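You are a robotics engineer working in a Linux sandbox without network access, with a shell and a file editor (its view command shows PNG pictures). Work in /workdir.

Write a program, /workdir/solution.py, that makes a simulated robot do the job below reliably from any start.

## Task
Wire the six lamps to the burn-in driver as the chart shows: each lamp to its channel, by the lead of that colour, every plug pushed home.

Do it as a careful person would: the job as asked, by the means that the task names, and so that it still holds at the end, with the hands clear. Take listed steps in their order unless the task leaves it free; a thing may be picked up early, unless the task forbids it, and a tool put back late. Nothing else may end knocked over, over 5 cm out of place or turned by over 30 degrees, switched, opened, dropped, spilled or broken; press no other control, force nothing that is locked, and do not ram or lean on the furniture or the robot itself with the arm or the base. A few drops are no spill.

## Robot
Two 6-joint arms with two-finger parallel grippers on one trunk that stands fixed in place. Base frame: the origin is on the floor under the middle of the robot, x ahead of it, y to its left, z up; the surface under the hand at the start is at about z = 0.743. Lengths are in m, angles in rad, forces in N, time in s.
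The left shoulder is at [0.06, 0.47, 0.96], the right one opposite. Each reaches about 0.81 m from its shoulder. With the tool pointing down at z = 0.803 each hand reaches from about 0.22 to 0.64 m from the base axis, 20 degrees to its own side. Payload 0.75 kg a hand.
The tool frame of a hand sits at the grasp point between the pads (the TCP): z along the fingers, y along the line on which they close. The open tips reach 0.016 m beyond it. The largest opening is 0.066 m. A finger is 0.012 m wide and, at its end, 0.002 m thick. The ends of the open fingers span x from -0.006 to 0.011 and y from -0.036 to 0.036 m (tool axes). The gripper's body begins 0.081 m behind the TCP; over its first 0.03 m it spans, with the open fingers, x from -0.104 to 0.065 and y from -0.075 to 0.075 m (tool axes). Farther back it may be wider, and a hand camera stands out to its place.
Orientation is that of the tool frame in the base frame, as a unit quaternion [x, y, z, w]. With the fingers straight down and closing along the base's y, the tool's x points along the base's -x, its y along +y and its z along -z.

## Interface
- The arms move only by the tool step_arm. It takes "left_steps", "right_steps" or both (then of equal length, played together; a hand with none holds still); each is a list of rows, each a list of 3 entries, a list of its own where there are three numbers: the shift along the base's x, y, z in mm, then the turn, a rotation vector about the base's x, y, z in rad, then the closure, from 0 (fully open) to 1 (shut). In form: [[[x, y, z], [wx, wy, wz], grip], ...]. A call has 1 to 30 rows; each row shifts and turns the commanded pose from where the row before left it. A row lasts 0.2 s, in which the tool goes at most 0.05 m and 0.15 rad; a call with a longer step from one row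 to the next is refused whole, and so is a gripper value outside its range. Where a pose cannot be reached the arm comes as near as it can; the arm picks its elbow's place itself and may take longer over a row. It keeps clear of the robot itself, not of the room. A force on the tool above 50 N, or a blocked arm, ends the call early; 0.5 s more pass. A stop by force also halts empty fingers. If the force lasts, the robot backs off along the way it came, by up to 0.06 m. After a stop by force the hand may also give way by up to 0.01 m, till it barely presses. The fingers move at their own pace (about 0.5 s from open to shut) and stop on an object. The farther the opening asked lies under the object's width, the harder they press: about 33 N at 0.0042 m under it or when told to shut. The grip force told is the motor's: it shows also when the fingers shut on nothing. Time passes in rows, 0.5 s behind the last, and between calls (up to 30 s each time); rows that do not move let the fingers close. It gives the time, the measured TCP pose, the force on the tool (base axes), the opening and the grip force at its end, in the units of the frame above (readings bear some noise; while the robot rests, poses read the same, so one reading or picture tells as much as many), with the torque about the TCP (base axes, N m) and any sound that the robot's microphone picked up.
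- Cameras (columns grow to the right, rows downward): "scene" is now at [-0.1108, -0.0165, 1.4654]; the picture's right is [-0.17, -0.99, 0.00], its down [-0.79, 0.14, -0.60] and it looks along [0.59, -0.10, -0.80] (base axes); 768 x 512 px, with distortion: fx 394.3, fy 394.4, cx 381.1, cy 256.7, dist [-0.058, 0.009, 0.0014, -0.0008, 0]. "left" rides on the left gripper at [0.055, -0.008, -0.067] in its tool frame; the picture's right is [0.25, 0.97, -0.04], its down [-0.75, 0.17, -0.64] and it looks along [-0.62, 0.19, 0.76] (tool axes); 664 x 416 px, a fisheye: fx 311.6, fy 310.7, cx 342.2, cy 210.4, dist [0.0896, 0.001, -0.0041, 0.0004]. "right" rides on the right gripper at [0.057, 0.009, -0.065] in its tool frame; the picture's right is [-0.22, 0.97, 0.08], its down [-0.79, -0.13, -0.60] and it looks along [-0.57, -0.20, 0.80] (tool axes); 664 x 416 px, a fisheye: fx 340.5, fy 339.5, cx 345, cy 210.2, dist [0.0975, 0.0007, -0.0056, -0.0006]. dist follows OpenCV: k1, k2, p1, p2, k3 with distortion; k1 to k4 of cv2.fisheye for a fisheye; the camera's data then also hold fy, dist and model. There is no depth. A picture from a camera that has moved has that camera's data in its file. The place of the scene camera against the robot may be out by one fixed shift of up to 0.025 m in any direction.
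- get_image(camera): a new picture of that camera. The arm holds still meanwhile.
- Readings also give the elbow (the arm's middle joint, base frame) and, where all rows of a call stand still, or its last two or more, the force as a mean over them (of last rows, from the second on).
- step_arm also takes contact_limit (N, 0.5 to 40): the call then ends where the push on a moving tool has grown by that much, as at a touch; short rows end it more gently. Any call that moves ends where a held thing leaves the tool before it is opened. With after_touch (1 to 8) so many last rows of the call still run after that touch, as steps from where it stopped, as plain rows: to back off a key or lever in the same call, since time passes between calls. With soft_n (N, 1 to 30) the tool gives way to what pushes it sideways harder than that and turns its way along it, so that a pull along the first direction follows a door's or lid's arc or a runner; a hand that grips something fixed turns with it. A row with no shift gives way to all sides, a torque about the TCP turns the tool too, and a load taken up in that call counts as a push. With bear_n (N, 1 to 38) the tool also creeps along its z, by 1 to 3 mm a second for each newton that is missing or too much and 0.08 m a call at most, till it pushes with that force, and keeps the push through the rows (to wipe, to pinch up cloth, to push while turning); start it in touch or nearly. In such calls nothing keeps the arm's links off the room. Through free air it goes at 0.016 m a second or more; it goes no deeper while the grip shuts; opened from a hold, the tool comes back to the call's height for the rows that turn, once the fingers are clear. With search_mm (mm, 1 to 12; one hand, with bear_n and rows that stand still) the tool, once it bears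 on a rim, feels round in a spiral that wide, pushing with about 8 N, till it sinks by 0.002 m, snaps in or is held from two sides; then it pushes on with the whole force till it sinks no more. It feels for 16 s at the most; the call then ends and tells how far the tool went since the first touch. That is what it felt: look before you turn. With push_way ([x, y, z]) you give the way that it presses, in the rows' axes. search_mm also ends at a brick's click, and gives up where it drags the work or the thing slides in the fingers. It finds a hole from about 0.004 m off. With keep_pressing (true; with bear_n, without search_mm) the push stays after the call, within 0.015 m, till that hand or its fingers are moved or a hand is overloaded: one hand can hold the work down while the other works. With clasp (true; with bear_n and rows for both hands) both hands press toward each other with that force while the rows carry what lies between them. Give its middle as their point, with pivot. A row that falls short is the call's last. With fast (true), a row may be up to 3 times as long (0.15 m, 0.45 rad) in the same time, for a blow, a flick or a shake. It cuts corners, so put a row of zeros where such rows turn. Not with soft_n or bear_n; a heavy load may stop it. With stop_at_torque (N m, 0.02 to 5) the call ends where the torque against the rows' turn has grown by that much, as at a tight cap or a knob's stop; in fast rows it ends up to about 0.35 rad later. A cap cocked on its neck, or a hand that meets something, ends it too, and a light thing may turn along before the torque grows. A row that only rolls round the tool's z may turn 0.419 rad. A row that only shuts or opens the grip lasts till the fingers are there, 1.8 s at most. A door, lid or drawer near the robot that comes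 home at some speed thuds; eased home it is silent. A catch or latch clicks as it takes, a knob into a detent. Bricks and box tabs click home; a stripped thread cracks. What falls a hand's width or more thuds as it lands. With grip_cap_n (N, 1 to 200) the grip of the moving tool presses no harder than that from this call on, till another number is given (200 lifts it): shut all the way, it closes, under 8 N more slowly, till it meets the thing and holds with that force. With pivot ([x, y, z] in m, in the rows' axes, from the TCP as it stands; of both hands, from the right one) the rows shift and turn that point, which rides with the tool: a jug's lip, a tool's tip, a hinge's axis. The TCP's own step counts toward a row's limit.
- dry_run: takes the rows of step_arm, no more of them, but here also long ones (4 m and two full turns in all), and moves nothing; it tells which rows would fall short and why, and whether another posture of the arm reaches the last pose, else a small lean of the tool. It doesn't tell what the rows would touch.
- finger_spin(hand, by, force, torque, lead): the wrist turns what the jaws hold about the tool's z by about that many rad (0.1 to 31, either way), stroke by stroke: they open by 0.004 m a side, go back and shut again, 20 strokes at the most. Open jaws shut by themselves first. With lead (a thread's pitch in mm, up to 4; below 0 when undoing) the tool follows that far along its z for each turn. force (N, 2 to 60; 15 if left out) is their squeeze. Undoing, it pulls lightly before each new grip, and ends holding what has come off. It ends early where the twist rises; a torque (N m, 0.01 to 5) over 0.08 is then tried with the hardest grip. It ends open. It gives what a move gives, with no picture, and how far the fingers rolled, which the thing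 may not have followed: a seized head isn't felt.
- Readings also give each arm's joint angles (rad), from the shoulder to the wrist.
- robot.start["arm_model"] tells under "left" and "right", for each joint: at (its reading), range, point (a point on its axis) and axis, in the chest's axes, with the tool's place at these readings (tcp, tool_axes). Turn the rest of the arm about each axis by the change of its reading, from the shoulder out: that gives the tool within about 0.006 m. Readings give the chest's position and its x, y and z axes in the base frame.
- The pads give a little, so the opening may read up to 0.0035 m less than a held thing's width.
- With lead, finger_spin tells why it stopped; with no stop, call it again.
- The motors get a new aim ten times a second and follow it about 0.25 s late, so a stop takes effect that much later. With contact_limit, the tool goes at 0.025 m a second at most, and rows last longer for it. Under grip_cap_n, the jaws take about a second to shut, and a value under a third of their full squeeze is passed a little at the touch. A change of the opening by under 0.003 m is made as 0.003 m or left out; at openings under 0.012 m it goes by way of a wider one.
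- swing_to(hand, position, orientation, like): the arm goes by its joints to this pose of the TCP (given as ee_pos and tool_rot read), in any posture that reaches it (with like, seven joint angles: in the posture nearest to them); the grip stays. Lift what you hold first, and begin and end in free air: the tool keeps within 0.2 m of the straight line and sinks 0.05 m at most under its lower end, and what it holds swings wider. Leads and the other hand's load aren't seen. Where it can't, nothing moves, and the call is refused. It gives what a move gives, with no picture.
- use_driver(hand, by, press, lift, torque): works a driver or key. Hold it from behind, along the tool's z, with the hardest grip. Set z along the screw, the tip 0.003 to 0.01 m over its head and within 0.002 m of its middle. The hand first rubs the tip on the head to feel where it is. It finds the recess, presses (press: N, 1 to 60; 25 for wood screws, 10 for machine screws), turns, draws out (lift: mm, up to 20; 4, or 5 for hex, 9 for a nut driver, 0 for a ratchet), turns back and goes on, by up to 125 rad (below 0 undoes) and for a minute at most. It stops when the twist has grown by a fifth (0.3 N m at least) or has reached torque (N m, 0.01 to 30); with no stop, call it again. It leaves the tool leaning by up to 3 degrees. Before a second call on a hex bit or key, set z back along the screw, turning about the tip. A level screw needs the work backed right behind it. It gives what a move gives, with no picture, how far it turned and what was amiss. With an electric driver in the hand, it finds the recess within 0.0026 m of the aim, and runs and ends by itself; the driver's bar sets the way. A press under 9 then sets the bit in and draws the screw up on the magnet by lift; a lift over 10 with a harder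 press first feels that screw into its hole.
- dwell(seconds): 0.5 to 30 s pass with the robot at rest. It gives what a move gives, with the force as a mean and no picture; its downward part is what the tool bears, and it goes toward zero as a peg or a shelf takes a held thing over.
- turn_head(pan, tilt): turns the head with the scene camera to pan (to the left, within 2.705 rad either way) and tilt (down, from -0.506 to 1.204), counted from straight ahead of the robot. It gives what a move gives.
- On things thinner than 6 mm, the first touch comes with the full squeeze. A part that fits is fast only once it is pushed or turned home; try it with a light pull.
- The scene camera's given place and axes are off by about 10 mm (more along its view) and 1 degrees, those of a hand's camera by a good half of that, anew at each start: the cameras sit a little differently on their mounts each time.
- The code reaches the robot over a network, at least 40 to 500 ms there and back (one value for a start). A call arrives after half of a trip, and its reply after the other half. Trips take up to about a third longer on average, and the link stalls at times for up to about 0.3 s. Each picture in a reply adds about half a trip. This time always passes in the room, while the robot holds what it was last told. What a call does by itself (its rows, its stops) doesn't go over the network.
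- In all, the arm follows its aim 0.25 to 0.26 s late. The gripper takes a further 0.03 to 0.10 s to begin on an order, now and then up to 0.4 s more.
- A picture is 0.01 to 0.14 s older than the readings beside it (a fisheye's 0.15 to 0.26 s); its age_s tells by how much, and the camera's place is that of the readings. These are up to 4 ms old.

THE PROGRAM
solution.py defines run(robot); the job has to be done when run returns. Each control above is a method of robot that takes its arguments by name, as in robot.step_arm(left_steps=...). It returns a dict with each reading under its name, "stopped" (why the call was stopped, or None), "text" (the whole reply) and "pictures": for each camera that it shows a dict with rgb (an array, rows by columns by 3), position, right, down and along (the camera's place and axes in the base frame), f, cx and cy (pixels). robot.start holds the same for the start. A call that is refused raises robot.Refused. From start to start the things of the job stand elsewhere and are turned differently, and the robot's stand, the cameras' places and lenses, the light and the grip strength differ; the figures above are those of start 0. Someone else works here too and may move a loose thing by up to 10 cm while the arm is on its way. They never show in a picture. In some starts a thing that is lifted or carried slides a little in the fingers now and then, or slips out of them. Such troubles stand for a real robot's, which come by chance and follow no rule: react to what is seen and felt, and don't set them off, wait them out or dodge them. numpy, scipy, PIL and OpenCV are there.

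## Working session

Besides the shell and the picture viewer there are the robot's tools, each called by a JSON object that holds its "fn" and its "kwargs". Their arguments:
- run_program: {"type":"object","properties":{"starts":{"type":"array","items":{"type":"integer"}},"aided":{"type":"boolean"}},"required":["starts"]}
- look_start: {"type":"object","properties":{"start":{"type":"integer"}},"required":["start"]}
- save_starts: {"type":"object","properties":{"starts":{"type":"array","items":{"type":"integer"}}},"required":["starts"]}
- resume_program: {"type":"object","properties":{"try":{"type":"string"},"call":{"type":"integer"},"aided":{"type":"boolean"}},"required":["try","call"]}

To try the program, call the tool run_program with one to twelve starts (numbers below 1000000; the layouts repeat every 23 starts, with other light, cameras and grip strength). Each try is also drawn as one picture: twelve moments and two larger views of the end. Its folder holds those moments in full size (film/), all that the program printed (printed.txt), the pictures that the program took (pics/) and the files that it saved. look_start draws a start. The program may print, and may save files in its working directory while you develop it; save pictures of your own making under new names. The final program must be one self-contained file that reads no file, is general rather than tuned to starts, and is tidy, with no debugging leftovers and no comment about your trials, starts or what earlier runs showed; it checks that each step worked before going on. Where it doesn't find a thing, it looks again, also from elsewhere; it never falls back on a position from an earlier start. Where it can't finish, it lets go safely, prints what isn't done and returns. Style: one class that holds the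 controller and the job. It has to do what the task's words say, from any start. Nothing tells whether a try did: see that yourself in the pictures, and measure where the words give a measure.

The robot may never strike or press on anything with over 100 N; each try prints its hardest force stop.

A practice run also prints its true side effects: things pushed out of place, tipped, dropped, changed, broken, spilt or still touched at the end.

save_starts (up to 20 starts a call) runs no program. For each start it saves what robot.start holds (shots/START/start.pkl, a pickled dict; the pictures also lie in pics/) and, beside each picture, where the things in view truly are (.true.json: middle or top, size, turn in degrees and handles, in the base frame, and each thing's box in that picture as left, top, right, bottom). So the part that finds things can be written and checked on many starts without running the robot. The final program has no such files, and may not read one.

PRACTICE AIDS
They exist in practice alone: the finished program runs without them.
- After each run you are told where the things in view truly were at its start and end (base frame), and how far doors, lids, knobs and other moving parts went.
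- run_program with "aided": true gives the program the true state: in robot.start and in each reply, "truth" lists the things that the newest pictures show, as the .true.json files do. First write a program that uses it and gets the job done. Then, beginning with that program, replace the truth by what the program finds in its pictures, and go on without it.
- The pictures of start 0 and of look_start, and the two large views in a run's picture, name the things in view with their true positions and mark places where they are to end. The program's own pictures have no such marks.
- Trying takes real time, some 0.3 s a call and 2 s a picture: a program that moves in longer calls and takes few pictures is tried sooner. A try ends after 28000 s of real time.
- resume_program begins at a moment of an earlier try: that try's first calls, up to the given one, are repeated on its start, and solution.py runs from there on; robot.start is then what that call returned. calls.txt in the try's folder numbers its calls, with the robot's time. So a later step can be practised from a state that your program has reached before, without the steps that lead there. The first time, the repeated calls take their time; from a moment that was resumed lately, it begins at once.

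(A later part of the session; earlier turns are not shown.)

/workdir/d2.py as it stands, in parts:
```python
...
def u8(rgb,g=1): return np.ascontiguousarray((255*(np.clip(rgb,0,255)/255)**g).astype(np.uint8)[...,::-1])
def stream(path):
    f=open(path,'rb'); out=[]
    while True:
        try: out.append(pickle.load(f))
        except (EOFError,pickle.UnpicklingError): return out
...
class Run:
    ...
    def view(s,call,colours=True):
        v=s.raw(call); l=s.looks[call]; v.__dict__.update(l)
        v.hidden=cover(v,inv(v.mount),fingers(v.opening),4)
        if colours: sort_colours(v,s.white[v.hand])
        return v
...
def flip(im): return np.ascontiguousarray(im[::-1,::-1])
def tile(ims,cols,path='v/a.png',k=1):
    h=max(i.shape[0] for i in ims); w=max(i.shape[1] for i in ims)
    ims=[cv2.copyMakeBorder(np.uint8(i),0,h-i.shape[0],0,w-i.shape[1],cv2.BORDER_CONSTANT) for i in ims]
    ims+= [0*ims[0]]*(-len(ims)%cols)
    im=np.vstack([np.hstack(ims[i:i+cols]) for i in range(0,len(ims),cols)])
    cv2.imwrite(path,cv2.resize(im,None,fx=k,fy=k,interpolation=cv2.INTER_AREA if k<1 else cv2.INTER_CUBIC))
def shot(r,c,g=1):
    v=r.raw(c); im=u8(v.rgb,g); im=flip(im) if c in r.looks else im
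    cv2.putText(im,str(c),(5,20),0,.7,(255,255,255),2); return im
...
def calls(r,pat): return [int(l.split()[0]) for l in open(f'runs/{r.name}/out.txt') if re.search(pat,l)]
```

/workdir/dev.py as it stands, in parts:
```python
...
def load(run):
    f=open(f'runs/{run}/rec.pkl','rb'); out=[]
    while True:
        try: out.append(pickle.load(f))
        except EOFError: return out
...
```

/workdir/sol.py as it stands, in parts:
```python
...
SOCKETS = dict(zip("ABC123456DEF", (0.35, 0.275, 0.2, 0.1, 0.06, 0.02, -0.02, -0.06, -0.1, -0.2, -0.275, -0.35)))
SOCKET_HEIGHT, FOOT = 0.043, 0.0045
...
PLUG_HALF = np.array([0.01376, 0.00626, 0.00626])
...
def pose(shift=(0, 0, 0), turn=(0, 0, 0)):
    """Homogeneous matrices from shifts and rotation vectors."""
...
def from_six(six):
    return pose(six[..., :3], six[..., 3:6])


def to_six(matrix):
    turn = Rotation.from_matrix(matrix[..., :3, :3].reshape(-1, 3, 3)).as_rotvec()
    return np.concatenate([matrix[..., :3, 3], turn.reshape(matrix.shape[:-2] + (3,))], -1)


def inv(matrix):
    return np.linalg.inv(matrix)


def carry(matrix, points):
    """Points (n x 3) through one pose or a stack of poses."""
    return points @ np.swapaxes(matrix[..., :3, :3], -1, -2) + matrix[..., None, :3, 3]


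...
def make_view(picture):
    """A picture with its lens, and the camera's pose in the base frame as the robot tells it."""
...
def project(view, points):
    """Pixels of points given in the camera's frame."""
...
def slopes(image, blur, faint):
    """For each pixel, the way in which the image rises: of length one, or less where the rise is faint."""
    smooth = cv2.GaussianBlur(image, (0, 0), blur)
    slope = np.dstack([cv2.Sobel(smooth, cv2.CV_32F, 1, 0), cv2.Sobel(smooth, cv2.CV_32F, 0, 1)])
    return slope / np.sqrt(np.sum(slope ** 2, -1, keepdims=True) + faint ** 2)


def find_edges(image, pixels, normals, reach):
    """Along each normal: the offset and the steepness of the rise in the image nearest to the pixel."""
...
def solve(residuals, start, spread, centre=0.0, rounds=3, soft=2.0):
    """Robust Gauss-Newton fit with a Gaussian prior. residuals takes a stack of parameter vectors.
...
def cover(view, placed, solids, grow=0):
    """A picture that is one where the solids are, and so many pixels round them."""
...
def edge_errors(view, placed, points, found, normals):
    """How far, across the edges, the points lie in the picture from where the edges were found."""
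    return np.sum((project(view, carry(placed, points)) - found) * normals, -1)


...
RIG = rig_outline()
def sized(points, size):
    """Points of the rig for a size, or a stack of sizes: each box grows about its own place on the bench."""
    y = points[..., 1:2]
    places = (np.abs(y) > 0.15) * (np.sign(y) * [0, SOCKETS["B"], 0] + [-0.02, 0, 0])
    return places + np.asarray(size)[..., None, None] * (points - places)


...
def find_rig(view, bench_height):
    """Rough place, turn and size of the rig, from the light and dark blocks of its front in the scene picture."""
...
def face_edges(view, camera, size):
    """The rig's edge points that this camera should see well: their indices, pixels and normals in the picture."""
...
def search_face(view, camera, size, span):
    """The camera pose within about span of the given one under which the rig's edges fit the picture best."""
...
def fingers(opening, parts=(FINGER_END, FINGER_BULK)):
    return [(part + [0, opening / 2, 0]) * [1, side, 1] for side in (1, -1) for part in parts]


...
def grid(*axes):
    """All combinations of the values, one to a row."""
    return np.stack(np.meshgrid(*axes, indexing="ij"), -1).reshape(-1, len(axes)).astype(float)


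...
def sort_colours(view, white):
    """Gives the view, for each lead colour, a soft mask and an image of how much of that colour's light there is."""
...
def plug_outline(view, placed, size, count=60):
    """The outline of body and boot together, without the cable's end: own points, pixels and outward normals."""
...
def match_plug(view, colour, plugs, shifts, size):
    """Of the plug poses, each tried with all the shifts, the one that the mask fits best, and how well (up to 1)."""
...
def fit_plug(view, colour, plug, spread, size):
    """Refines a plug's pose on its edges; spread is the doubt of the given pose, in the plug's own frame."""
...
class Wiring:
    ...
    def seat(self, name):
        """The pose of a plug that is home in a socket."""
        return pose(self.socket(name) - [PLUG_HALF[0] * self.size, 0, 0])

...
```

```bash
cd /workdir && export OMP_NUM_THREADS=1 OPENBLAS_NUM_THREADS=1 && cat > t54.py <<'E'
from d2 import *
import itertools
def head(path,n):
    f=open(path,'rb'); return [pickle.load(f) for _ in range(n)]
allsh=[]
for p in sorted(glob.glob('runs/01[345]*')):
    Ls=stream(p+'/looks.pkl'); size=Ls[-1]['numbers'][4]
    L=head(p+'/rec.pkl',8)
    name,k,r=[x for x in L if x[0]=='get_image' and x[1]['camera']=='scene'][0]
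    q=dict(r['pictures']['scene']); q['rgb']=cv2.imdecode(q['rgb'],1)[...,::-1]
    sc,rig=find_rig(make_view(q),.743)
    print(p[5:],'%.2f'%sc,(rig-Ls[-1]['numbers'][:5])*1000,' '.join(l['hand'][0]+('%d/%d'%(l['sighting'].share*100,(l['sighting'].size-size)*1000) if l['sighting'] else '-') for l in Ls if l['white'] is None))
    allsh+=[(l['sighting'].share,l['sighting'].size-size,p,l['call']) for l in Ls if l['sighting'] and l['white'] is not None]
a=np.array([x[:2] for x in allsh]); print(len(a),np.histogram(a[:,0],[0,.7,.75,.8,.85,.9,.95,1.01])[0],np.percentile(np.abs(a[:,1]),[50,90,99,100])*1000)
print([(x[2][5:],x[3],round(x[0],2)) for x in allsh if x[0]<0.75])
E
python3 t54.py
```

```text
013_start0 0.81 [  4.3   7.1 -12.6  13.4 -20.8] r100/0 r100/0 r100/-2 r99/2 r100/4 l100/0 l100/-3 l100/0 l99/-1 l100/0
013_start12 0.84 [-12.7  15.2  -9.2   0.4  10.4] r100/-6 r100/2 r100/0 r99/3 r100/0 l100/-1 l100/-9 l100/0 l100/-1 l99/0
013_start15 0.86 [ 7.5  9.  -1.1  5.5  1.7] r100/-4 r100/-2 r100/-4 r99/-2 r100/0 l84/22 l100/0 l100/0 l100/-2 l100/1
013_start20 0.86 [ 7.  12.9 -0.8  6.2 21.4] r100/-3 r100/2 r100/0 r98/0 r100/0 l100/-1 l100/0 l100/1 l100/0 l100/1
014_start46 0.81 [  8.2 -32.5 -11.1 -25.9   9.1] r99/1 r100/-3 r100/-2 r97/0 r99/3 l100/-1 l99/0 l100/0 l100/-2 l100/0
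014_start47 0.86 [ 37.6   9.9 -18.7   0.7 -17.9] r100/-2 r100/2 r99/0 r93/3 r100/0 l99/-1 l100/-3 l100/1 l100/-1 l99/1
014_start48 0.88 [ 24.   21.4 -14.3  26.1 -10.8] r100/0 r100/0 r100/0 r98/2 r100/1 l100/-3 l100/-2 l100/0 l100/-1 l99/3
014_start49 0.85 [ 11.1  14.  -10.2  12.2   8. ] r99/0 r100/-1 r100/0 r98/2 r100/0 l100/-2 l100/-4 l100/0 l100/-1 l99/4
014_start50 0.86 [ 14.7   4.6  -4.9 -15.1  12.4] r100/0 r100/-1 r100/1 r97/0 r100/1 l100/0 l100/0 l100/0 l100/0 l100/-1
014_start51 0.84 [  9.    0.3 -10.3  -3.3   4.7] r100/6 r100/3 r99/0 r95/2 r100/0 l100/-1 l100/0 l100/1 l100/0 l98/2
014_start52 0.86 [ -1.8 -19.4 -11.8  14.9  17.2] r100/-2 r100/1 r100/-1 r99/1 r100/4 l97/-1 l93/-2 l98/1 l95/0 l96/4
014_start53 0.83 [ 10.6 -10.   -1.5   4.3  -0.7] r96/5 r100/5 r100/-2 r98/4 r100/3 l100/0 l97/0 l100/3 l99/-2 l99/0
014_start54 0.84 [ 23.9   0.   -5.8 -16.8  31.9] r100/-1 r100/3 r99/0 r98/-1 r100/0 l99/0 l100/0 l100/1 l100/-1 l100/2
014_start55 0.87 [-2.7  1.   1.1  2.9 10.3] r99/-1 r100/1 r100/0 r98/2 r100/0 l100/-1 l99/0 l100/0 l100/-1 l100/0
014_start56 0.84 [ -6.8 -14.6  -2.9  15.4   0.6] r100/0 r100/0 r98/-2 r96/-2 r100/-1 l99/0 l100/0 l100/0 l100/-1 l100/0
014_start57 0.86 [-10.3  -3.3  -2.  -16.6  -0.4] r- r100/-1 r100/-1 r98/0 r100/3 r100/0 l100/0 l99/-6 l100/-1 l100/0 l99/0
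015_start58 0.86 [-5.5 16.7 -9.5 -9.1  0.7] r100/0 r100/3 r100/1 r100/5 r100/1 l100/0 l100/-9 l100/2 l100/0 l98/0
015_start59 0.83 [ 38.7  -5.6  11.1 -12.2 -90.1] r66/5 r98/-27 r72/40 r- r- r100/-3 r100/9 l- l- l- l- l- l69/-55 l- l71/-67
015_start60 0.86 [-21.4  -8.   -4.7   4.5   2.2] r100/-4 r100/0 r100/0 r98/1 r100/0 l100/6 l100/-1 l100/0 l100/0 l100/-1
015_start61 0.84 [-15.3   0.7  -2.3   2.6  11.3] r100/-1 r100/-3 r100/0 r100/0 r100/3 l96/20 l98/0 l100/0 l100/-1 l100/0
015_start62 0.85 [  7.1   4.7 -17.8  -5.6  -7.1] r95/-1 r100/0 r99/-1 r90/1 r100/5 l99/-2 l95/0 l100/0 l99/-1 l100/0
015_start63 0.85 [ 25.7  18.7 -17.7   7.5   4.9] r100/-4 r99/1 r100/0 r98/4 r100/1 l100/-2 l100/-1 l100/0 l100/-3 l100/0
015_start64 0.82 [  7.8 -22.4  -5.7 -20.  -11.4] r100/-1 r100/0 r99/0 r99/1 r100/8 l99/-1 l98/-6 l100/1 l99/-2 l99/0
015_start65 0.86 [ 16.7 -12.9  -6.2 -35.3  -7.3] r100/0 r100/0 r100/0 r100/2 r100/3 l100/0 l100/-2 l100/0 l99/-2 l99/5
015_start66 0.87 [-10.   22.1  -1.5 -25.9  20.4] r100/-6 r100/0 r100/-1 r96/0 r100/-1 l100/1 l100/0 l100/0 l100/0 l100/0
015_start67 0.85 [  2.9  -4.    4.  -21.3   8.1] r98/-1 r100/2 r99/-1 r98/-1 r- r99/-3 l100/-1 l100/-3 l100/0 l100/0 l100/0
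015_start68 0.85 [ -7.1 -12.6  -1.  -18.9  15.4] r99/0 r100/1 r100/-2 r98/-3 r100/-1 l97/-1 l100/-3 l100/0 l71/-1 l100/-3
1454 [   0    1    4    9   11   59 1370] [ 0.9  3.4  9.1 15.2]
[('015_start65', 472, np.float64(0.71))]
```

```bash
cd /workdir && export OMP_NUM_THREADS=1 OPENBLAS_NUM_THREADS=1 && cp -r src src_015 && cat ed.py && cat > t55.py <<'E'
from d2 import *
import sol
def head(path,n):
    f=open(path,'rb'); return [pickle.load(f) for _ in range(n)]
def locate(view, guess, size, span, freeze):
    spread = np.r_[[span / 3] * 3, [1.5 * span] * 3, span / 3]
    x = np.r_[to_six(inv(guess) @ view.start), 0]
    for n,reach in enumerate((8, 6, 6, 4, 3, 2, 1.5)):
        index, pixels, normals = face_edges(view, guess @ from_six(x), size + x[6])
        if len(index) < 30:
            return 0,0
        offsets, steepness = find_edges(view.grey, pixels, normals, reach)
        labels = RIG.kinds[index] == "label"
        seen = steepness > np.where(labels, 9, 3)
        points, normals, kinds = RIG.points[index][seen], normals[seen], RIG.kinds[index][seen]
        found = pixels[seen] + offsets[seen, None] * normals
        noise = np.select([kinds == "foot", kinds == "rim"], [0.6, 1.0], 0.3) * reach / 1.5
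        def residuals(xs):
            return edge_errors(view, inv(guess @ from_six(xs)), sized(points, size + xs[:, 6]), found, normals) / noise
        x, information, rest = solve(residuals, x, spread*np.r_[[1]*6,0.01 if n<freeze else 1])
    marks = np.sum((kinds == "label") & (np.abs(rest) < 2.5))
    return marks/labels.sum(), size+x[6]
rng=np.random.default_rng(0); res=[]
for p in sorted(glob.glob('runs/01[45]*'))[int(sys.argv[1])::2]:
    Ls=stream(p+'/looks.pkl'); size=Ls[-1]['numbers'][4] if '59' not in p else 0.932
    L=head(p+'/rec.pkl',30)
    for l in (Ls[0],Ls[2]):
        name,k,r=L[l['call']]; q=dict(r['pictures'][k['camera']]); q['rgb']=cv2.imdecode(q['rgb'],1)[...,::-1]; v=make_view(q)
        v.hidden=cover(v,inv(l['mount']),fingers(l['opening']),4)
        for t in range(4):
            g=pose(rng.normal(0,.014,3))@l['camera']@pose(turn=rng.normal(0,.04,3)); s=size+rng.normal(0.004,.014)
            v.start=search_face(v,g,s,.05)
            o=[locate(v,g,s,.05,f) for f in (0,1,2)]
            res.append([[a,b-size] for a,b in o])
    print(p[5:],[int(np.sum(np.array(res[-8:])[:,f,0]>.85)) for f in range(3)],flush=True)
res=np.array(res)
for f in range(3):
    ok=res[:,f,0]>.85; print(f,ok.mean(),np.sort(np.abs(res[ok,f,1]))[-5:]*1000)
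E
(python3 t55.py 0 > v/o0.txt &  python3 t55.py 1 > v/o1.txt; wait); cat v/o0.txt v/o1.txt
```

```text
def sub(path,old,new,count=1):
    path='src/'+path; s=open(path).read(); assert old in s,(path,old); open(path,'w').write(s.replace(old,new,count))
def cut(path,start,end,new):
    path='src/'+path; s=open(path).read(); a=s.index(start); b=s.index(end,a) if end else len(s); open(path,'w').write(s[:a]+new+s[b:])
014_start46 [7, 7, 7]
014_start48 [8, 8, 8]
014_start50 [7, 7, 7]
014_start52 [8, 8, 8]
014_start54 [7, 7, 7]
014_start56 [7, 7, 7]
015_start58 [7, 7, 7]
015_start60 [8, 8, 8]
015_start62 [6, 6, 6]
015_start64 [8, 8, 8]
015_start66 [6, 7, 7]
015_start68 [6, 7, 7]
0 0.8854166666666666 [ 18.6  20.2  36.  101.9 102.5]
1 0.90625 [ 18.6  20.2  35.9 102.2 102.8]
2 0.90625 [ 18.6  20.2  35.9  81.3 102.2]
014_start47 [6, 6, 6]
014_start49 [8, 8, 8]
014_start51 [6, 6, 6]
014_start53 [8, 8, 8]
014_start55 [7, 6, 6]
014_start57 [3, 3, 3]
015_start59 [5, 6, 6]
015_start61 [8, 8, 8]
015_start63 [7, 7, 8]
015_start65 [8, 8, 8]
015_start67 [8, 8, 8]
0 0.8409090909090909 [ 9.9 10.7 11.  11.5 12.5]
1 0.8409090909090909 [10.7 11.  11.6 12.5 23. ]
2 0.8522727272727273 [10.8 11.  11.6 12.5 23.1]
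```

```bash
cd /workdir && python3 lg.py -f '015_start6[0]' | cut -c1-330 | head -24;  python3 lg.py -f '015_start67' | cut -c1-260 | head -24
```

```text
== 015_start60
270 r white 6 a0.0 c0.54 t0.5 (-132,-347,1107) refit0.7/-0.04 refit0.63/-0.05 s11.2 held0.48/0.92[-5.1,-3.2,934.3]0.0112 i6:0.12[-1.4,-0.0] FAILED
345 r white 6 a0.0 c0.92 t0.5 (-149,-306,772) refit0.36/-0.09 FAILED
632 r white 6 a0.0 c0.24 t0.52 (-127,-320,1779) refit0.68/0.14 blk1.0 FAILED
655 r white 6 a0.0 c1.39 t0.8 (-127,-320,1786) refit0.66/0.13 blk1.0 FAILED
678 r white N a0.05 c2.35 t0.51 (-116,-365,1584)>(-209,-335) s0.0 FAILED
706 r white 6 a0.0 c1.42 t0.9 (-118,-321,1742) refit0.69/0.12 blk1.0 FAILED
728 r white N a0.082 c2.02 t0.5 (-119,-396,1140)>(-245,-287) s0.3 FAILED
787 r white 6 a0.0 c0.46 t0.5 (-192,-319,-1357) refit0.29/0.01 FAILED
809 r white 6 a0.0 c1.9 t0.78 (-192,-319,-1373) refit0.43/-0.03 FAILED
831 l orange N a0.0 c3.07 t0.79 (-305,-161,-1920)>(-247,-119) 836:REACH 837:REACH FAILED
858 r white N a0.034 c3.16 t0.5 (-201,-291,-875)>(-197,-239) s0.0 FAILED
885 r orange N a0.073 c3.82 t0.61 (-298,-230,2238)>(-209,-95) 892:REACH 893:REACH 894:REACH 895:REACH FAILED
914 r orange N a0.0 c4.1 t1.01 (-305,-161,1502)>(-247,-119) 921:REACH s12.3
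988 r white N a0.0 c3.19 t0.5 (-151,-245,-1269)>(-230,-287) refit0.4/0.04 FAILED
1009 r white N a0.034 c3.81 t0.5 (-158,-225,-954)>(-221,-287) FAILED
1031 r white 6 a0.0 c3.12 t0.82 (-153,-248,-1079) refit0.26/-0.12 FAILED
1053 r white N a0.05 c4.1 t0.54 (-176,-216,-569)>(-221,-287) FAILED
1075 r white N a0.089 c4.11 t0.5 (-213,-202,-286)>(-245,-371) blk0.6 FAILED
1097 r white N a0.089 c4.62 t0.5 (-81,-294,263)>(-233,-395) blk1.0 FAILED
1150 l white 6 a0.0 c0.57 t0.51 (-183,-186,-1696) refit0.55/-0.04 blk1.0 FAILED
1172 r white 6 a0.0 c2.05 t0.8 (-183,-186,-1720) refit0.23/-0.01 FAILED
1193 l white 6 a0.0 c3.42 t1.04 (-184,-186,-1711) refit0.37/0.04 FAILED
1214 r white N a0.057 c3.58 t0.5 (-186,-139,-1114)>(-257,-107) FAILED
== 015_start67
56 l green N a0.0 c-1.63 t0.5 (-37,-29,-542)>(-170,-71) blk1.0 FAILED
78 l green N a0.121 c-1.72 t0.5 (-43,-100,506)>(-269,-119) s0.0 FAILED
106 l green N a0.0 c-1.74 t0.72 (-34,-26,-500)>(-266,-11) refit0.67/0.13 blkinf FAILED
157 r white N a0.0 c-1.54 t0.5 (-48,-203,-718)>(-166,-247) blk1.0 FAILED
177 r white N a0.0 c-1.74 t0.73 (-48,-206,-1031)>(-169,-256) blk1.0 FAILED
228 l yellow N a0.0 c-0.1 t0.5 (-93,168,-1646)>(-169,292) MISS1 s11.2
304 l green N a0.0 c0.24 t0.5 (-99,-40,1050)>(-187,-132) MISS1 s11.2
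470 r white E a0.0 c0.61 t0.5 (-131,-321,600) refit0.65/0.05 blk1.0 FAILED
492 l yellow C a0.0 c1.24 t0.54 (-162,255,-2521) refit0.96/-0.18 FAILED
515 r white E a0.0 c1.7 t0.8 (-129,-320,594) refit0.67/0.05 blk1.0 FAILED
685 l yellow C a0.0 c2.41 t0.95 (-154,154,-1680) blk1.0 FAILED
779 r white N a0.057 c-1.58 t0.5 (-96,-266,98)>(-257,-107) s2.4 790:STOP FAILED
1050 l red N a0.0 c-0.78 t0.64 (-62,298,62)>(-163,301) blkinf FAILED
1073 l red N a0.0 c-0.74 t0.83 (-70,295,62)>(-158,306) blkinf FAILED
1097 l red N a0.0 c0.38 t1.16 (-70,295,74)>(-158,306) blkinf FAILED
1121 l red N a0.0 c1.72 t1.51 (-62,298,61)>(-163,313) s0.0 FAILED
1175 l red N a0.0 c1.13 t0.57 (-117,364,484)>(-155,392) s0.0 FAILED
1290 l red 2 a0.0 c4.27 t1.5 (-189,341,-930) refit0.31/-0.02 FAILED
1329 l red 2 a0.0 c4.6 t1.73 (-192,337,-582) MISS00 refit0.56/-0.0 blk1.0 refit0.36/0.09 FAILED
1386 l red 2 a0.0 c1.61 t1.5 (-108,284,-1326) MISS10-2 refit0.43/0.03 FAILED
1442 l red 2 a0.0 c3.12 t1.8 (-108,283,-1314) MISS00-2 refit0.42/0.04 FAILED
1464 l red 2 a0.0 c3.77 t1.84 (-104,276,-1294) refit0.36/0.14 FAILED
1520 l red 2 a0.0 c1.74 t1.27 (-109,291,1503) MISS00-2 refit0.47/0.02 FAILED
```

```bash
cd /workdir && export OMP_NUM_THREADS=1 OPENBLAS_NUM_THREADS=1 && python3 lg.py '015_start60' | cut -c1-200 | head -7; python3 lg.py '015_start60' | cut -c1-200 | tail -14; python3 - <<'E'
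from d2 import *
r=Run('015_start60')
print([c for c in sorted(r.looks) if 268<c<300])
tile([shot(r,c) for c in calls(r,'refit')[0:0]+[c for c in sorted(r.looks) if 270<c<300][:3]+[c for c in sorted(r.looks) if 345<c][:1]],2,k=0.9)
E
```

```text
== 015_start60
11 mount 0.96
21 sightings [np.int64(232), np.int64(106), np.int64(209), np.int64(235), np.int64(49)]
29 mount 0.96
39 sightings [np.int64(128), np.int64(57), np.int64(250), np.int64(216), np.int64(129)]
54 l red N a0.0 c-1.39 t0.5 (-34,198,578)>(-175,336) s11.9
85 r white N a0.0 c-1.38 t0.5 (-30,-133,559)>(-169,-388) s11.2
1292 r white 6 a0.0 c0.86 t0.6 (-162,-209,-1248) refit0.3/-0.01 FAILED
1313 l white 6 a0.0 c2.25 t0.87 (-164,-205,-1221) refit0.27/0.0 FAILED
1334 l white 6 a0.0 c3.71 t1.12 (-162,-209,-1261) refit0.42/0.03 FAILED
1373 l white 6 a0.0 c4.61 t1.33 (-166,-207,-1105) MISS00 refit0.36/-0.0 FAILED
1428 r white N a0.0 c5.82 t1.07 (-166,-207,2039)>(-199,-251) MISS00-1 blk1.0 blk1.0 s0.0 FAILED
1470 r white N a0.082 c4.02 t0.5 (-239,-189,-947)>(-245,-335) MISS00 s0.0 FAILED
1514 r white N a0.113 c4.26 t0.5 (-252,-159,-1187)>(-245,-371) MISS00 s1.0
1544 r white 6 a0.0 c0.5 t0.52 (-156,-328,1378) refit0.28/-0.07 FAILED
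1566 r white 6 a0.0 c1.95 t0.8 (-157,-328,1377) refit0.3/-0.04 FAILED
1588 r white 6 a0.0 c3.39 t1.1 (-156,-328,1375) refit0.28/-0.07 FAILED
1610 r white N a0.034 c3.95 t0.5 (-167,-355,676)>(-221,-311) s0.0 FAILED
1638 r white 6 a0.0 c3.19 t1.05 (-155,-319,848) s11.5 pin[-0.4,0.9,-0.7]r0.5/0.539 2.1/6 3.5/35 4.6/36 8.0/36* seat8.9/45 i6:0.99[-0.0,0.0] iE:0.44[1.9,-5.4]
1741 END ['E'] 33 9
real 3370 cpu 199 MB 271
[270, 272, 274, 278, 286, 288, 290, 292, 295, 297, 299]
```

View /workdir/v/a.png

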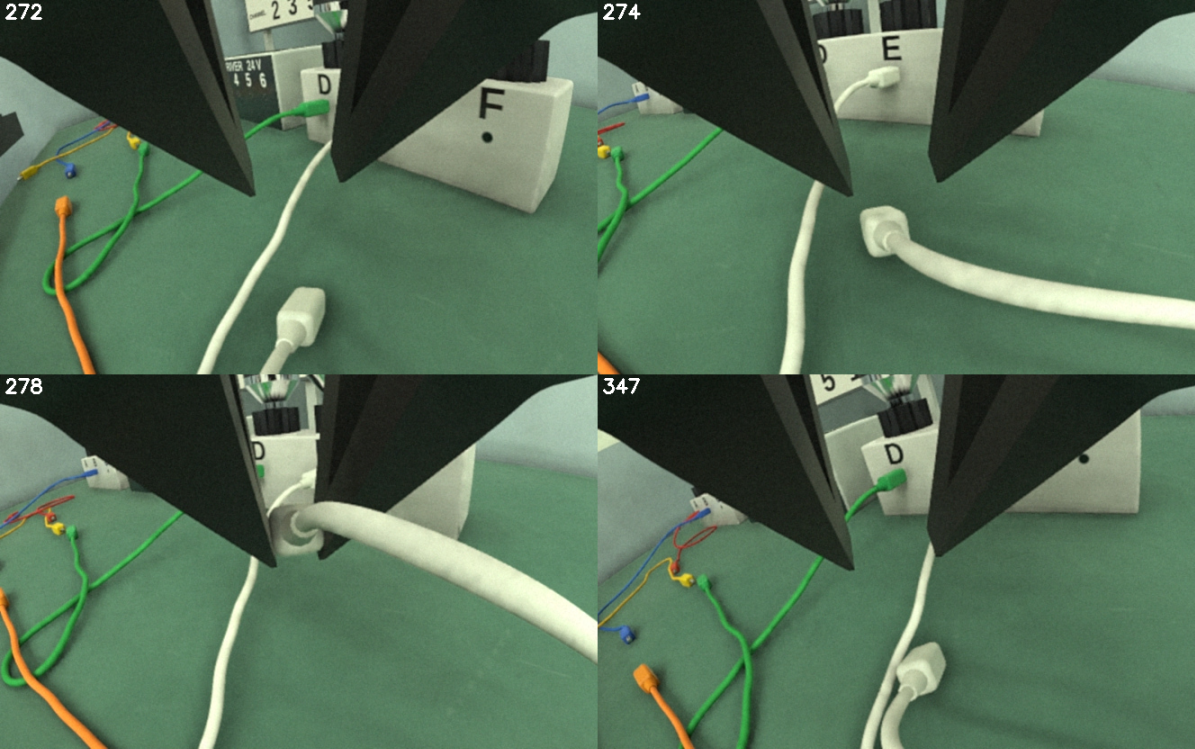

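```bash
cd /workdir && export OMP_NUM_THREADS=1 OPENBLAS_NUM_THREADS=1 && python3 lg.py '015_start67' | cut -c1-150 | grep -E 'red|END' | head -30; python3 - <<'E'
from d2 import *
r=Run('015_start67')
nx=lambda n:[c for c in sorted(r.looks) if n<c][0]
tile([shot(r,nx(c)) for c in (1050,1175,1290,1386,1520,2000)],3,k=0.65)
E
```

```text
926 l red N a0.066 c3.44 t0.63 (-145,103,1682)>(-221,12) s2.1
959 l red A a0.0 c0.78 t0.71 (-160,39,-1000) s11.2 pin[-1.6,0.2,-1.6]r-0.0/0.363 -1.1/16 -0.2/14 0.7/17 1.9/28 2.9/32 3.1/35 3.4/47 8.0/35* seat8.1/41
1050 l red N a0.0 c-0.78 t0.64 (-62,298,62)>(-163,301) blkinf FAILED
1073 l red N a0.0 c-0.74 t0.83 (-70,295,62)>(-158,306) blkinf FAILED
1097 l red N a0.0 c0.38 t1.16 (-70,295,74)>(-158,306) blkinf FAILED
1121 l red N a0.0 c1.72 t1.51 (-62,298,61)>(-163,313) s0.0 FAILED
1146 l red N a0.0 c1.64 t1.45 (-66,306,-43)>(-163,325) s11.2
1175 l red N a0.0 c1.13 t0.57 (-117,364,484)>(-155,392) s0.0 FAILED
1201 l red N a0.0 c1.8 t0.79 (-117,365,-2669)>(-154,396) blk0.7 s11.2
1231 l red N a0.0 c0.42 t0.56 (-89,384,-2339)>(-211,372) s11.2
1260 l red N a0.0 c-0.6 t0.61 (-74,394,1069)>(-223,312) refit0.6/0.01 s11.2
1290 l red 2 a0.0 c4.27 t1.5 (-189,341,-930) refit0.31/-0.02 FAILED
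1329 l red 2 a0.0 c4.6 t1.73 (-192,337,-582) MISS00 refit0.56/-0.0 blk1.0 refit0.36/0.09 FAILED
1386 l red 2 a0.0 c1.61 t1.5 (-108,284,-1326) MISS10-2 refit0.43/0.03 FAILED
1442 l red 2 a0.0 c3.12 t1.8 (-108,283,-1314) MISS00-2 refit0.42/0.04 FAILED
1464 l red 2 a0.0 c3.77 t1.84 (-104,276,-1294) refit0.36/0.14 FAILED
1520 l red 2 a0.0 c1.74 t1.27 (-109,291,1503) MISS00-2 refit0.47/0.02 FAILED
1576 l red N a0.0 c4.49 t1.05 (-108,317,421)>(-194,264) MISS00-2 refit0.19/-0.02 FAILED
1632 l red N a0.153 c3.25 t0.58 (-225,348,1844)>(-257,396) MISS00-2 blk0.7 FAILED
1688 l red N a0.073 c5.41 t0.75 (-201,356,2112)>(-233,204) MISS00-2 blk1.0 FAILED
1744 l red N a0.066 c4.01 t0.74 (-149,330,133)>(-257,264) MISS00-2 s1.8
1808 l red 2 a0.0 c4.77 t1.5 (-305,289,2100) MISS00-2 refit0.56/-0.04 blk0.5 refit0.59/-0.13 s0.0 FAILED
1868 l red N a0.0 c6.15 t0.95 (-282,264,2007)>(-214,216) MISS00-2 s0.0 FAILED
1928 l red N a0.0 c8.22 t1.65 (-305,290,2122)>(-235,203) MISS00-2 1930:REACH refit0.63/-0.1 refit0.53/0.0 s0.0 FAILED
1989 l red N a0.0 c7.77 t1.3 (-285,271,-3983)>(-235,205) MISS00-2 s0.0 FAILED
2051 l red N a0.0 c9.57 t1.69 (-288,271,-3888)>(-235,204) MISS00-2 s0.0 FAILED
2113 l red N a0.121 c8.43 t0.65 (-197,260,-2916)>(-149,120) MISS00-2 s2.1
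2145 l red 2 a0.0 c3.8 t1.5 (-230,140,-887) refit0.59/0.12 blk1.0 s11.2 held0.56/0.9[-6.2,-4.1,900.5]0.0112 i2:0.0[2.0,0.0] FAILED
2177 l red 2 a0.0 c0.48 t0.55 (-226,108,-817) refit0.42/0.05 FAILED
2199 l red 2 a0.0 c3.01 t1.16 (-226,103,-561) refit0.58/0.13 blk1.0 refit0.56/-0.02 blk0.4 FAILED
```

View /workdir/v/a.png

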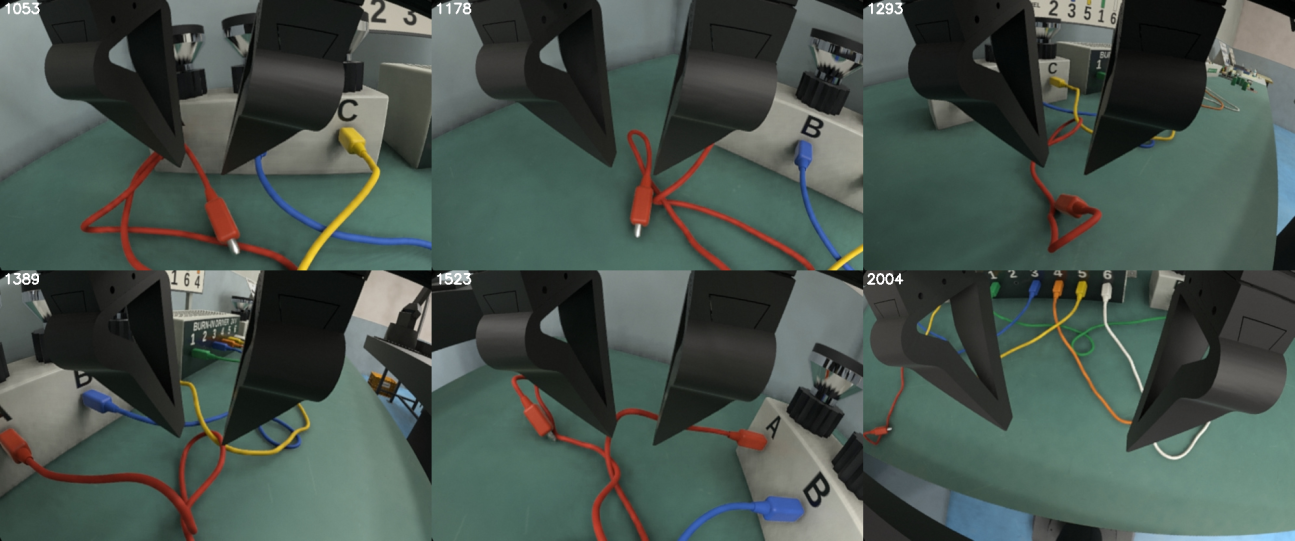

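```bash
cd /workdir && export OMP_NUM_THREADS=1 OPENBLAS_NUM_THREADS=1 && cat > ex.py <<'E'
# extracts the looks (with jpg) of given kinds into small files for quick replay
from d2 import *
import os
os.makedirs('ex',exist_ok=True)
for p in sorted(sum([glob.glob('runs/'+a) for a in sys.argv[1:]],[])):
    r=Run(p[5:]); out={}
    for c,l in r.looks.items():
        name,k,q=r.L[c]; out[c]=dict(l,picture=q['pictures'][k['camera']],white=r.white.get(l['hand']))
    pickle.dump(out,open('ex/'+p[5:]+'.pkl','wb'))
E
python3 ex.py '014_*' '015_*'; cat >> d2.py <<'E'
class Ex:
    def __init__(s,name):
        s.name=name; s.looks=pickle.load(open(f'ex/{name}.pkl','rb')); s.size=s.looks[max(s.looks)]['numbers'][4]; s.lines=open(f'runs/{name}/out.txt').read().split('\n')
    def view(s,call,colours=True):
        l=s.looks[call]; p=dict(l['picture']); p['rgb']=cv2.imdecode(p['rgb'],1)[...,::-1]; v=make_view(p); v.__dict__.update(l)
        v.hidden=cover(v,inv(v.mount),fingers(v.opening),4)
        if colours: sort_colours(v,v.white)
        return v
def exs(pat='*'): return (Ex(p[3:-4]) for p in sorted(glob.glob(f'ex/{pat}.pkl')))
def crop(v,P,plugs=(),size=1,w=60,k=2,g=1,text=''):
    p=project(v,carry(inv(v.camera),np.array([P],float)))[0]
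    im=cv2.resize(cv2.getRectSubPix(u8(v.rgb,g),(2*w,2*w),tuple(map(float,p))),None,fx=k,fy=k,interpolation=cv2.INTER_CUBIC)
    for T,col in zip(plugs,[(255,0,255),(255,255,0),(0,0,0)]):
        for q in plug_outline(v,inv(v.camera)@T,size)[1]: cv2.circle(im,tuple(np.int32((q-p+w)*k)),1,col,-1)
    im=flip(im); cv2.putText(im,text,(2,12),0,.42,(0,0,0),3); cv2.putText(im,text,(2,12),0,.42,(255,255,255),1); return im
E
cat > t56.py <<'E'
from d2 import *
CH=dict(zip("ABCDEF235164", ["red", "blue", "yellow", "green", "white", "orange"] * 2))
def insp(view,name,size,colour):
    socket=sized(np.array([[0, SOCKETS[name], SOCKET_HEIGHT]]), size)[0]; seat=pose(socket - [PLUG_HALF[0] * size, 0, 0])
    out, droop, yaw = np.vstack([grid([-0.002, 0, 0.002], [0], [0]), grid([0.004, 0.007], [0, 0.15, 0.3, 0.45], [-0.25, 0, 0.25])]).T
    plugs = pose(socket, np.c_[0 * out, -droop, yaw]) @ pose(np.outer(out + PLUG_HALF[0] * size, [-1, 0, 0]))
    _, plug = match_plug(view, colour, plugs, grid([0], [-0.001, 0, 0.001], [0]), size)
    plug = fit_plug(view, colour, plug, [0.002, 0.001, 0.0003, 0.2, 0.02, 0.05], size)
    return plug,to_six(inv(seat)@plug.pose)*1000,seat
if __name__=='__main__':
  ims=[]
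  for r in exs():
    for l in r.lines:
        t=l.split()
        if t[1:3]==['inspect','E']:
            c=int(t[0]); v=r.view(c); a,da,seat=insp(v,'E',r.size,'white'); v.slopes=slopes(v.grey,1.2,5); b,db,_=insp(v,'E',r.size,'white')
            print(r.name[-2:],c,'%.2f'%a.score,da[:4],'%.2f'%b.score,db[:4])
            if a.score<.5 or abs(da[0])>1 or b.score<.7: ims.append(crop(v,seat[:3,3],[a.pose,b.pose],r.size,w=100,k=1,text=f'{r.name[-2:]} {c}'))
  tile(ims[:21],7)
E
python3 t56.py
```

```text
46 93 0.07 [-4.2 -0.8 -2.7 68.7] 0.16 [ -4.8   6.8   0.  -19.1]
46 289 0.05 [  -4.     1.7   -2.7 -189.3] 0.15 [ -5.2  -0.5  -0.1 -62.9]
46 330 0.38 [-0.4 -0.1 -0.1  9.4] 0.97 [-0.4 -0.1 -0.1 11.6]
47 176 0.39 [ -0.4  -0.2  -0.1 -24.9] 0.98 [ -0.4  -0.2  -0.1 -23.6]
47 667 0.39 [-0.6  0.  -0.1 -5.6] 0.99 [-0.6  0.  -0.1 -5.6]
48 172 0.06 [-3.2  5.2 -2.7 10.4] 0.22 [-6.   1.3 -6.2  2.7]
48 551 0.06 [ -3.7  -1.8  -2.7 -63.5] 0.17 [-1.   3.1 -7.5 10.3]
48 635 0.45 [-0.3 -0.3 -0.1  1.5] 0.98 [-0.3 -0.3 -0.1  1.5]
49 521 0.40 [ -0.5   0.1  -0.1 -16.6] 0.98 [ -0.4   0.1  -0.1 -16.7]
49 806 0.45 [ 1.1 -0.4 -3.8 45.4] 0.98 [-0.8  0.4 -0.1  1.5]
53 117 0.45 [-0.7 -0.  -0.1 31.6] 0.99 [-0.6 -0.  -0.1 30.9]
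56 182 0.45 [-0.7 -0.1 -0.1 12.1] 0.97 [-0.7 -0.1 -0.1 12.1]
56 861 0.45 [ 1.8 -0.6 -5.4 68.3] 0.98 [-0.7 -0.1 -0.1 -2.8]
57 134 0.06 [ -4.2  -4.9  -0.  -78.7] 0.28 [-0.9  2.8 -7.3 82. ]
57 166 0.07 [ -3.7  -0.6  -2.7 -83.7] 0.19 [  -4.3   -5.6    0.  -175.3]
57 209 0.44 [-0.5  0.1 -0.1 13.8] 0.96 [-0.5  0.1 -0.1 13.8]
58 210 0.36 [-0.2 -0.2 -0.1 10.7] 0.96 [-0.2 -0.2 -0.1 10.8]
58 756 0.36 [-0.5  0.2 -0.1  9.5] 0.98 [-0.5  0.2 -0.2 10.9]
58 844 0.36 [-0.5  0.3 -0.1  8.1] 0.98 [-0.4  0.3 -0.1  9.2]
60 166 0.41 [-0.6 -0.1 -0.1 -3.1] 0.98 [-0.6 -0.1 -0.1 -3.1]
60 1674 0.44 [ 1.7 -0.6 -5.4 60.2] 0.99 [ -0.8  -0.2  -0.1 -12. ]
61 80 0.40 [-0.3 -0.1 -0.1 -7.7] 0.99 [-0.2 -0.1 -0.2 -7.5]
61 783 0.37 [ -0.7   0.6  -0.1 -16.9] 0.99 [ -0.7   0.6  -0.1 -16.9]
62 107 0.41 [-0.8 -0.2 -0.1 -6.1] 0.99 [-0.7 -0.2 -0.1 -5.2]
62 675 0.40 [-0.8 -0.  -0.1 11.9] 0.99 [-0.8 -0.  -0.1 12.9]
63 185 0.47 [-0.2 -0.2 -0.1 -3. ] 0.99 [-0.2 -0.2 -0.1 -3.8]
63 764 0.44 [ -0.3   0.2  -0.1 -14.9] 0.99 [ -0.3   0.2  -0.1 -14.9]
64 870 0.43 [ -0.8  -0.6  -0.1 460.5] 0.98 [ -0.8  -0.6  -0.1 460.5]
64 959 0.42 [ -0.7  -0.6  -0.  458.3] 0.97 [ -0.7  -0.6  -0.  458.3]
65 446 0.39 [-0.4 -0.2 -0.1 -5.7] 0.99 [-0.4 -0.2 -0.1 -4.7]
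65 837 0.37 [-0.6  0.1 -0.1  1.4] 0.99 [-0.6  0.1 -0.2  1.6]
66 111 0.46 [ -1.   -0.1  -0.1 -35.5] 0.96 [ -1.   -0.1  -0.1 -35.5]
66 1028 0.43 [ -0.6  -0.1  -0.1 -11.3] 0.95 [ -0.6  -0.1  -0.1 -11.3]
67 764 0.39 [ -0.4  -0.2  -0.1 -28.6] 0.98 [ -0.3  -0.2  -0.1 -28.7]
68 750 0.44 [ -0.7  -0.2  -0.1 271.7] 0.98 [ -0.7  -0.2  -0.1 271.7]
68 845 0.40 [ -0.3  -0.   -0.1 255.6] 0.98 [ -0.3  -0.   -0.1 255.6]
```

View /workdir/v/a.png

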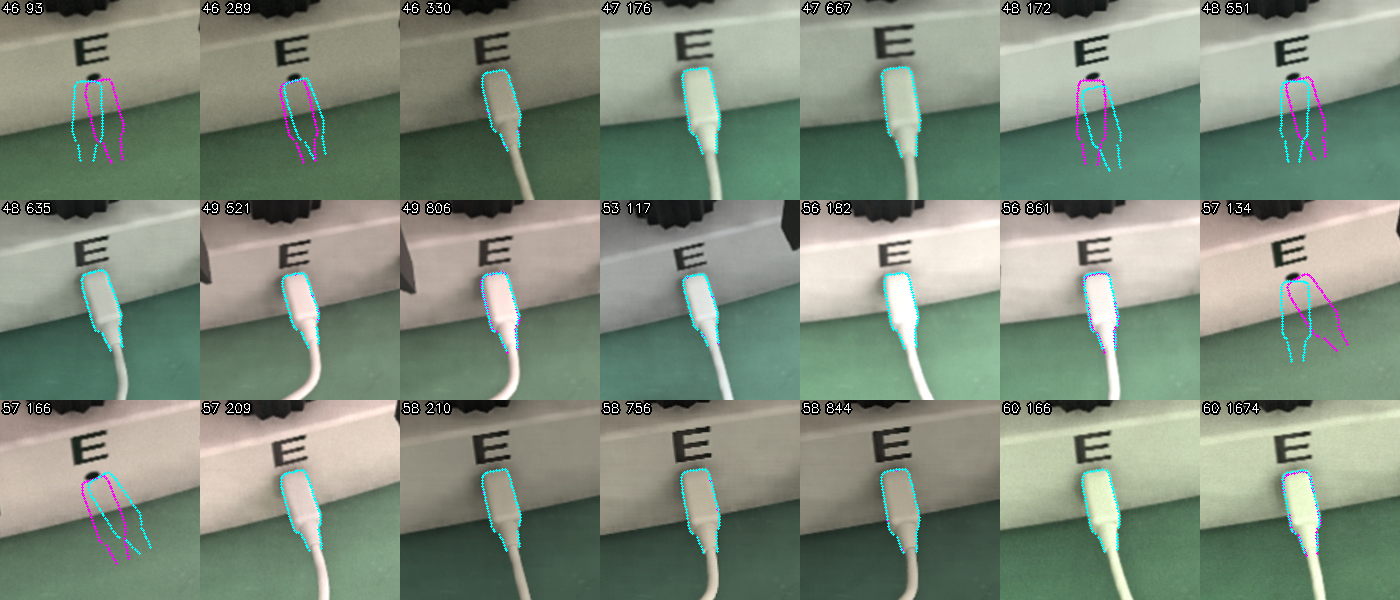

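```bash
cd /workdir && export OMP_NUM_THREADS=1 OPENBLAS_NUM_THREADS=1 && cat > t57.py <<'E'
from t56 import *
ims=[];n=0
for r in exs():
    for l in r.lines:
        t=l.split()
        if t[1:2]==['inspect']:
            c=int(t[0]); v=r.view(c); v.slopes=slopes(v.grey,1.2,5); b,db,seat=insp(v,t[2],r.size,CH[t[2]]); n+=1
            sight=b.place-b.eye; off=b.place-seat[:3,3]; short=-(off-sight*off[2]/sight[2])[0]*1000
            if 0.3<b.score<.85 or b.score>.3 and abs(short)>1.3:
                print(r.name[-2:],c,t[2],t[3],'%.2f'%b.score,db[:4],'%.1f'%short,bool(v.sighting))
                ims.append(crop(v,seat[:3,3],[seat,b.pose],r.size,w=100,k=1,text=f'{r.name[-2:]} {c}'))
print(n); tile(ims[:21],7)
E
python3 t57.py
```

```text
48 386 D 0.34 0.58 [ -1.5   5.9  -7.8 -54.6] 5.5 False
48 745 1 0.99 1.00 [-3.6 -0.8 -0.2 99.6] 3.7 True
48 779 1 1.0 1.00 [ -3.2  -0.5  -0.2 -28.4] 3.4 True
48 814 1 0.97 1.00 [-3.4 -0.4 -0.2 85.2] 3.5 True
48 882 1 0.96 1.00 [  -3.3   -0.9   -0.  -276.3] 3.3 True
48 948 1 0.97 1.00 [-3.2 -0.  -0.2 81.9] 3.3 True
48 1016 1 0.97 1.00 [  -3.4   -0.7   -0.1 -328.7] 3.5 True
48 1072 1 0.98 1.00 [  -3.7   -0.6   -0.1 -182.3] 3.8 True
53 168 6 1.0 1.00 [-3.5 -0.7 -0.1 17.8] 3.5 True
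53 211 6 1.0 1.00 [-3.5 -0.8 -0.   9.8] 3.6 True
53 253 6 1.0 1.00 [-3.6 -0.7 -0.   4.1] 3.6 True
53 279 6 1.0 1.00 [-3.7 -0.7 -0.  17.5] 3.7 True
53 307 6 1.0 1.00 [-3.6 -0.7 -0.  23.8] 3.7 True
53 348 6 1.0 1.00 [-3.7 -0.7 -0.   2.3] 3.7 True
53 391 6 1.0 1.00 [-3.6 -0.7 -0.1 29.2] 3.7 True
53 435 6 1.0 1.00 [-3.7 -0.7 -0.  12.2] 3.8 True
53 469 6 1.0 1.00 [ -2.9  -0.2  -2.5 -24.7] 5.0 True
53 489 6 1.0 1.00 [ -2.8  -0.1  -2.5 -26.4] 5.0 True
53 515 6 1.0 1.00 [ -2.8  -0.2  -2.5 -29.6] 5.0 True
53 541 6 1.0 1.00 [-4.6 -0.5 -0.1 11.9] 4.6 True
56 319 C 1.0 1.00 [-3.4 -0.1 -0.2 -4.2] 3.5 True
56 520 D 0.89 0.96 [ -2.3   0.7   0.  190.1] 2.3 True
58 339 C 1.0 1.00 [-1.8  0.  -0.2 39.4] 1.9 True
58 405 B 1.0 1.00 [-3.2 -0.1 -0.2 40.5] 3.3 True
58 452 B 1.0 1.00 [-3.3 -0.  -0.1 28.8] 3.3 True
58 497 B 1.0 1.00 [-3.2  0.  -0.1 32.3] 3.3 True
58 531 B 1.0 1.00 [-1.9  0.  -0.2 57. ] 2.0 True
58 639 4 0.5 0.61 [  0.4   0.6   0.  -42.5] -0.4 True
58 747 C 1.0 1.00 [-2.5  0.3 -0.2 32.1] 2.5 True
58 749 B 1.0 1.00 [-2.4 -0.5 -0.2 40.9] 2.5 True
58 790 B 1.0 1.00 [-2.4 -0.4 -0.2 58.1] 2.5 True
63 706 2 1.0 1.00 [ -2.3  -0.4  -0.  -17.5] 2.3 True
67 838 6 1.0 1.00 [  -1.4   -0.3    0.  -362.6] 1.4 True
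376
```

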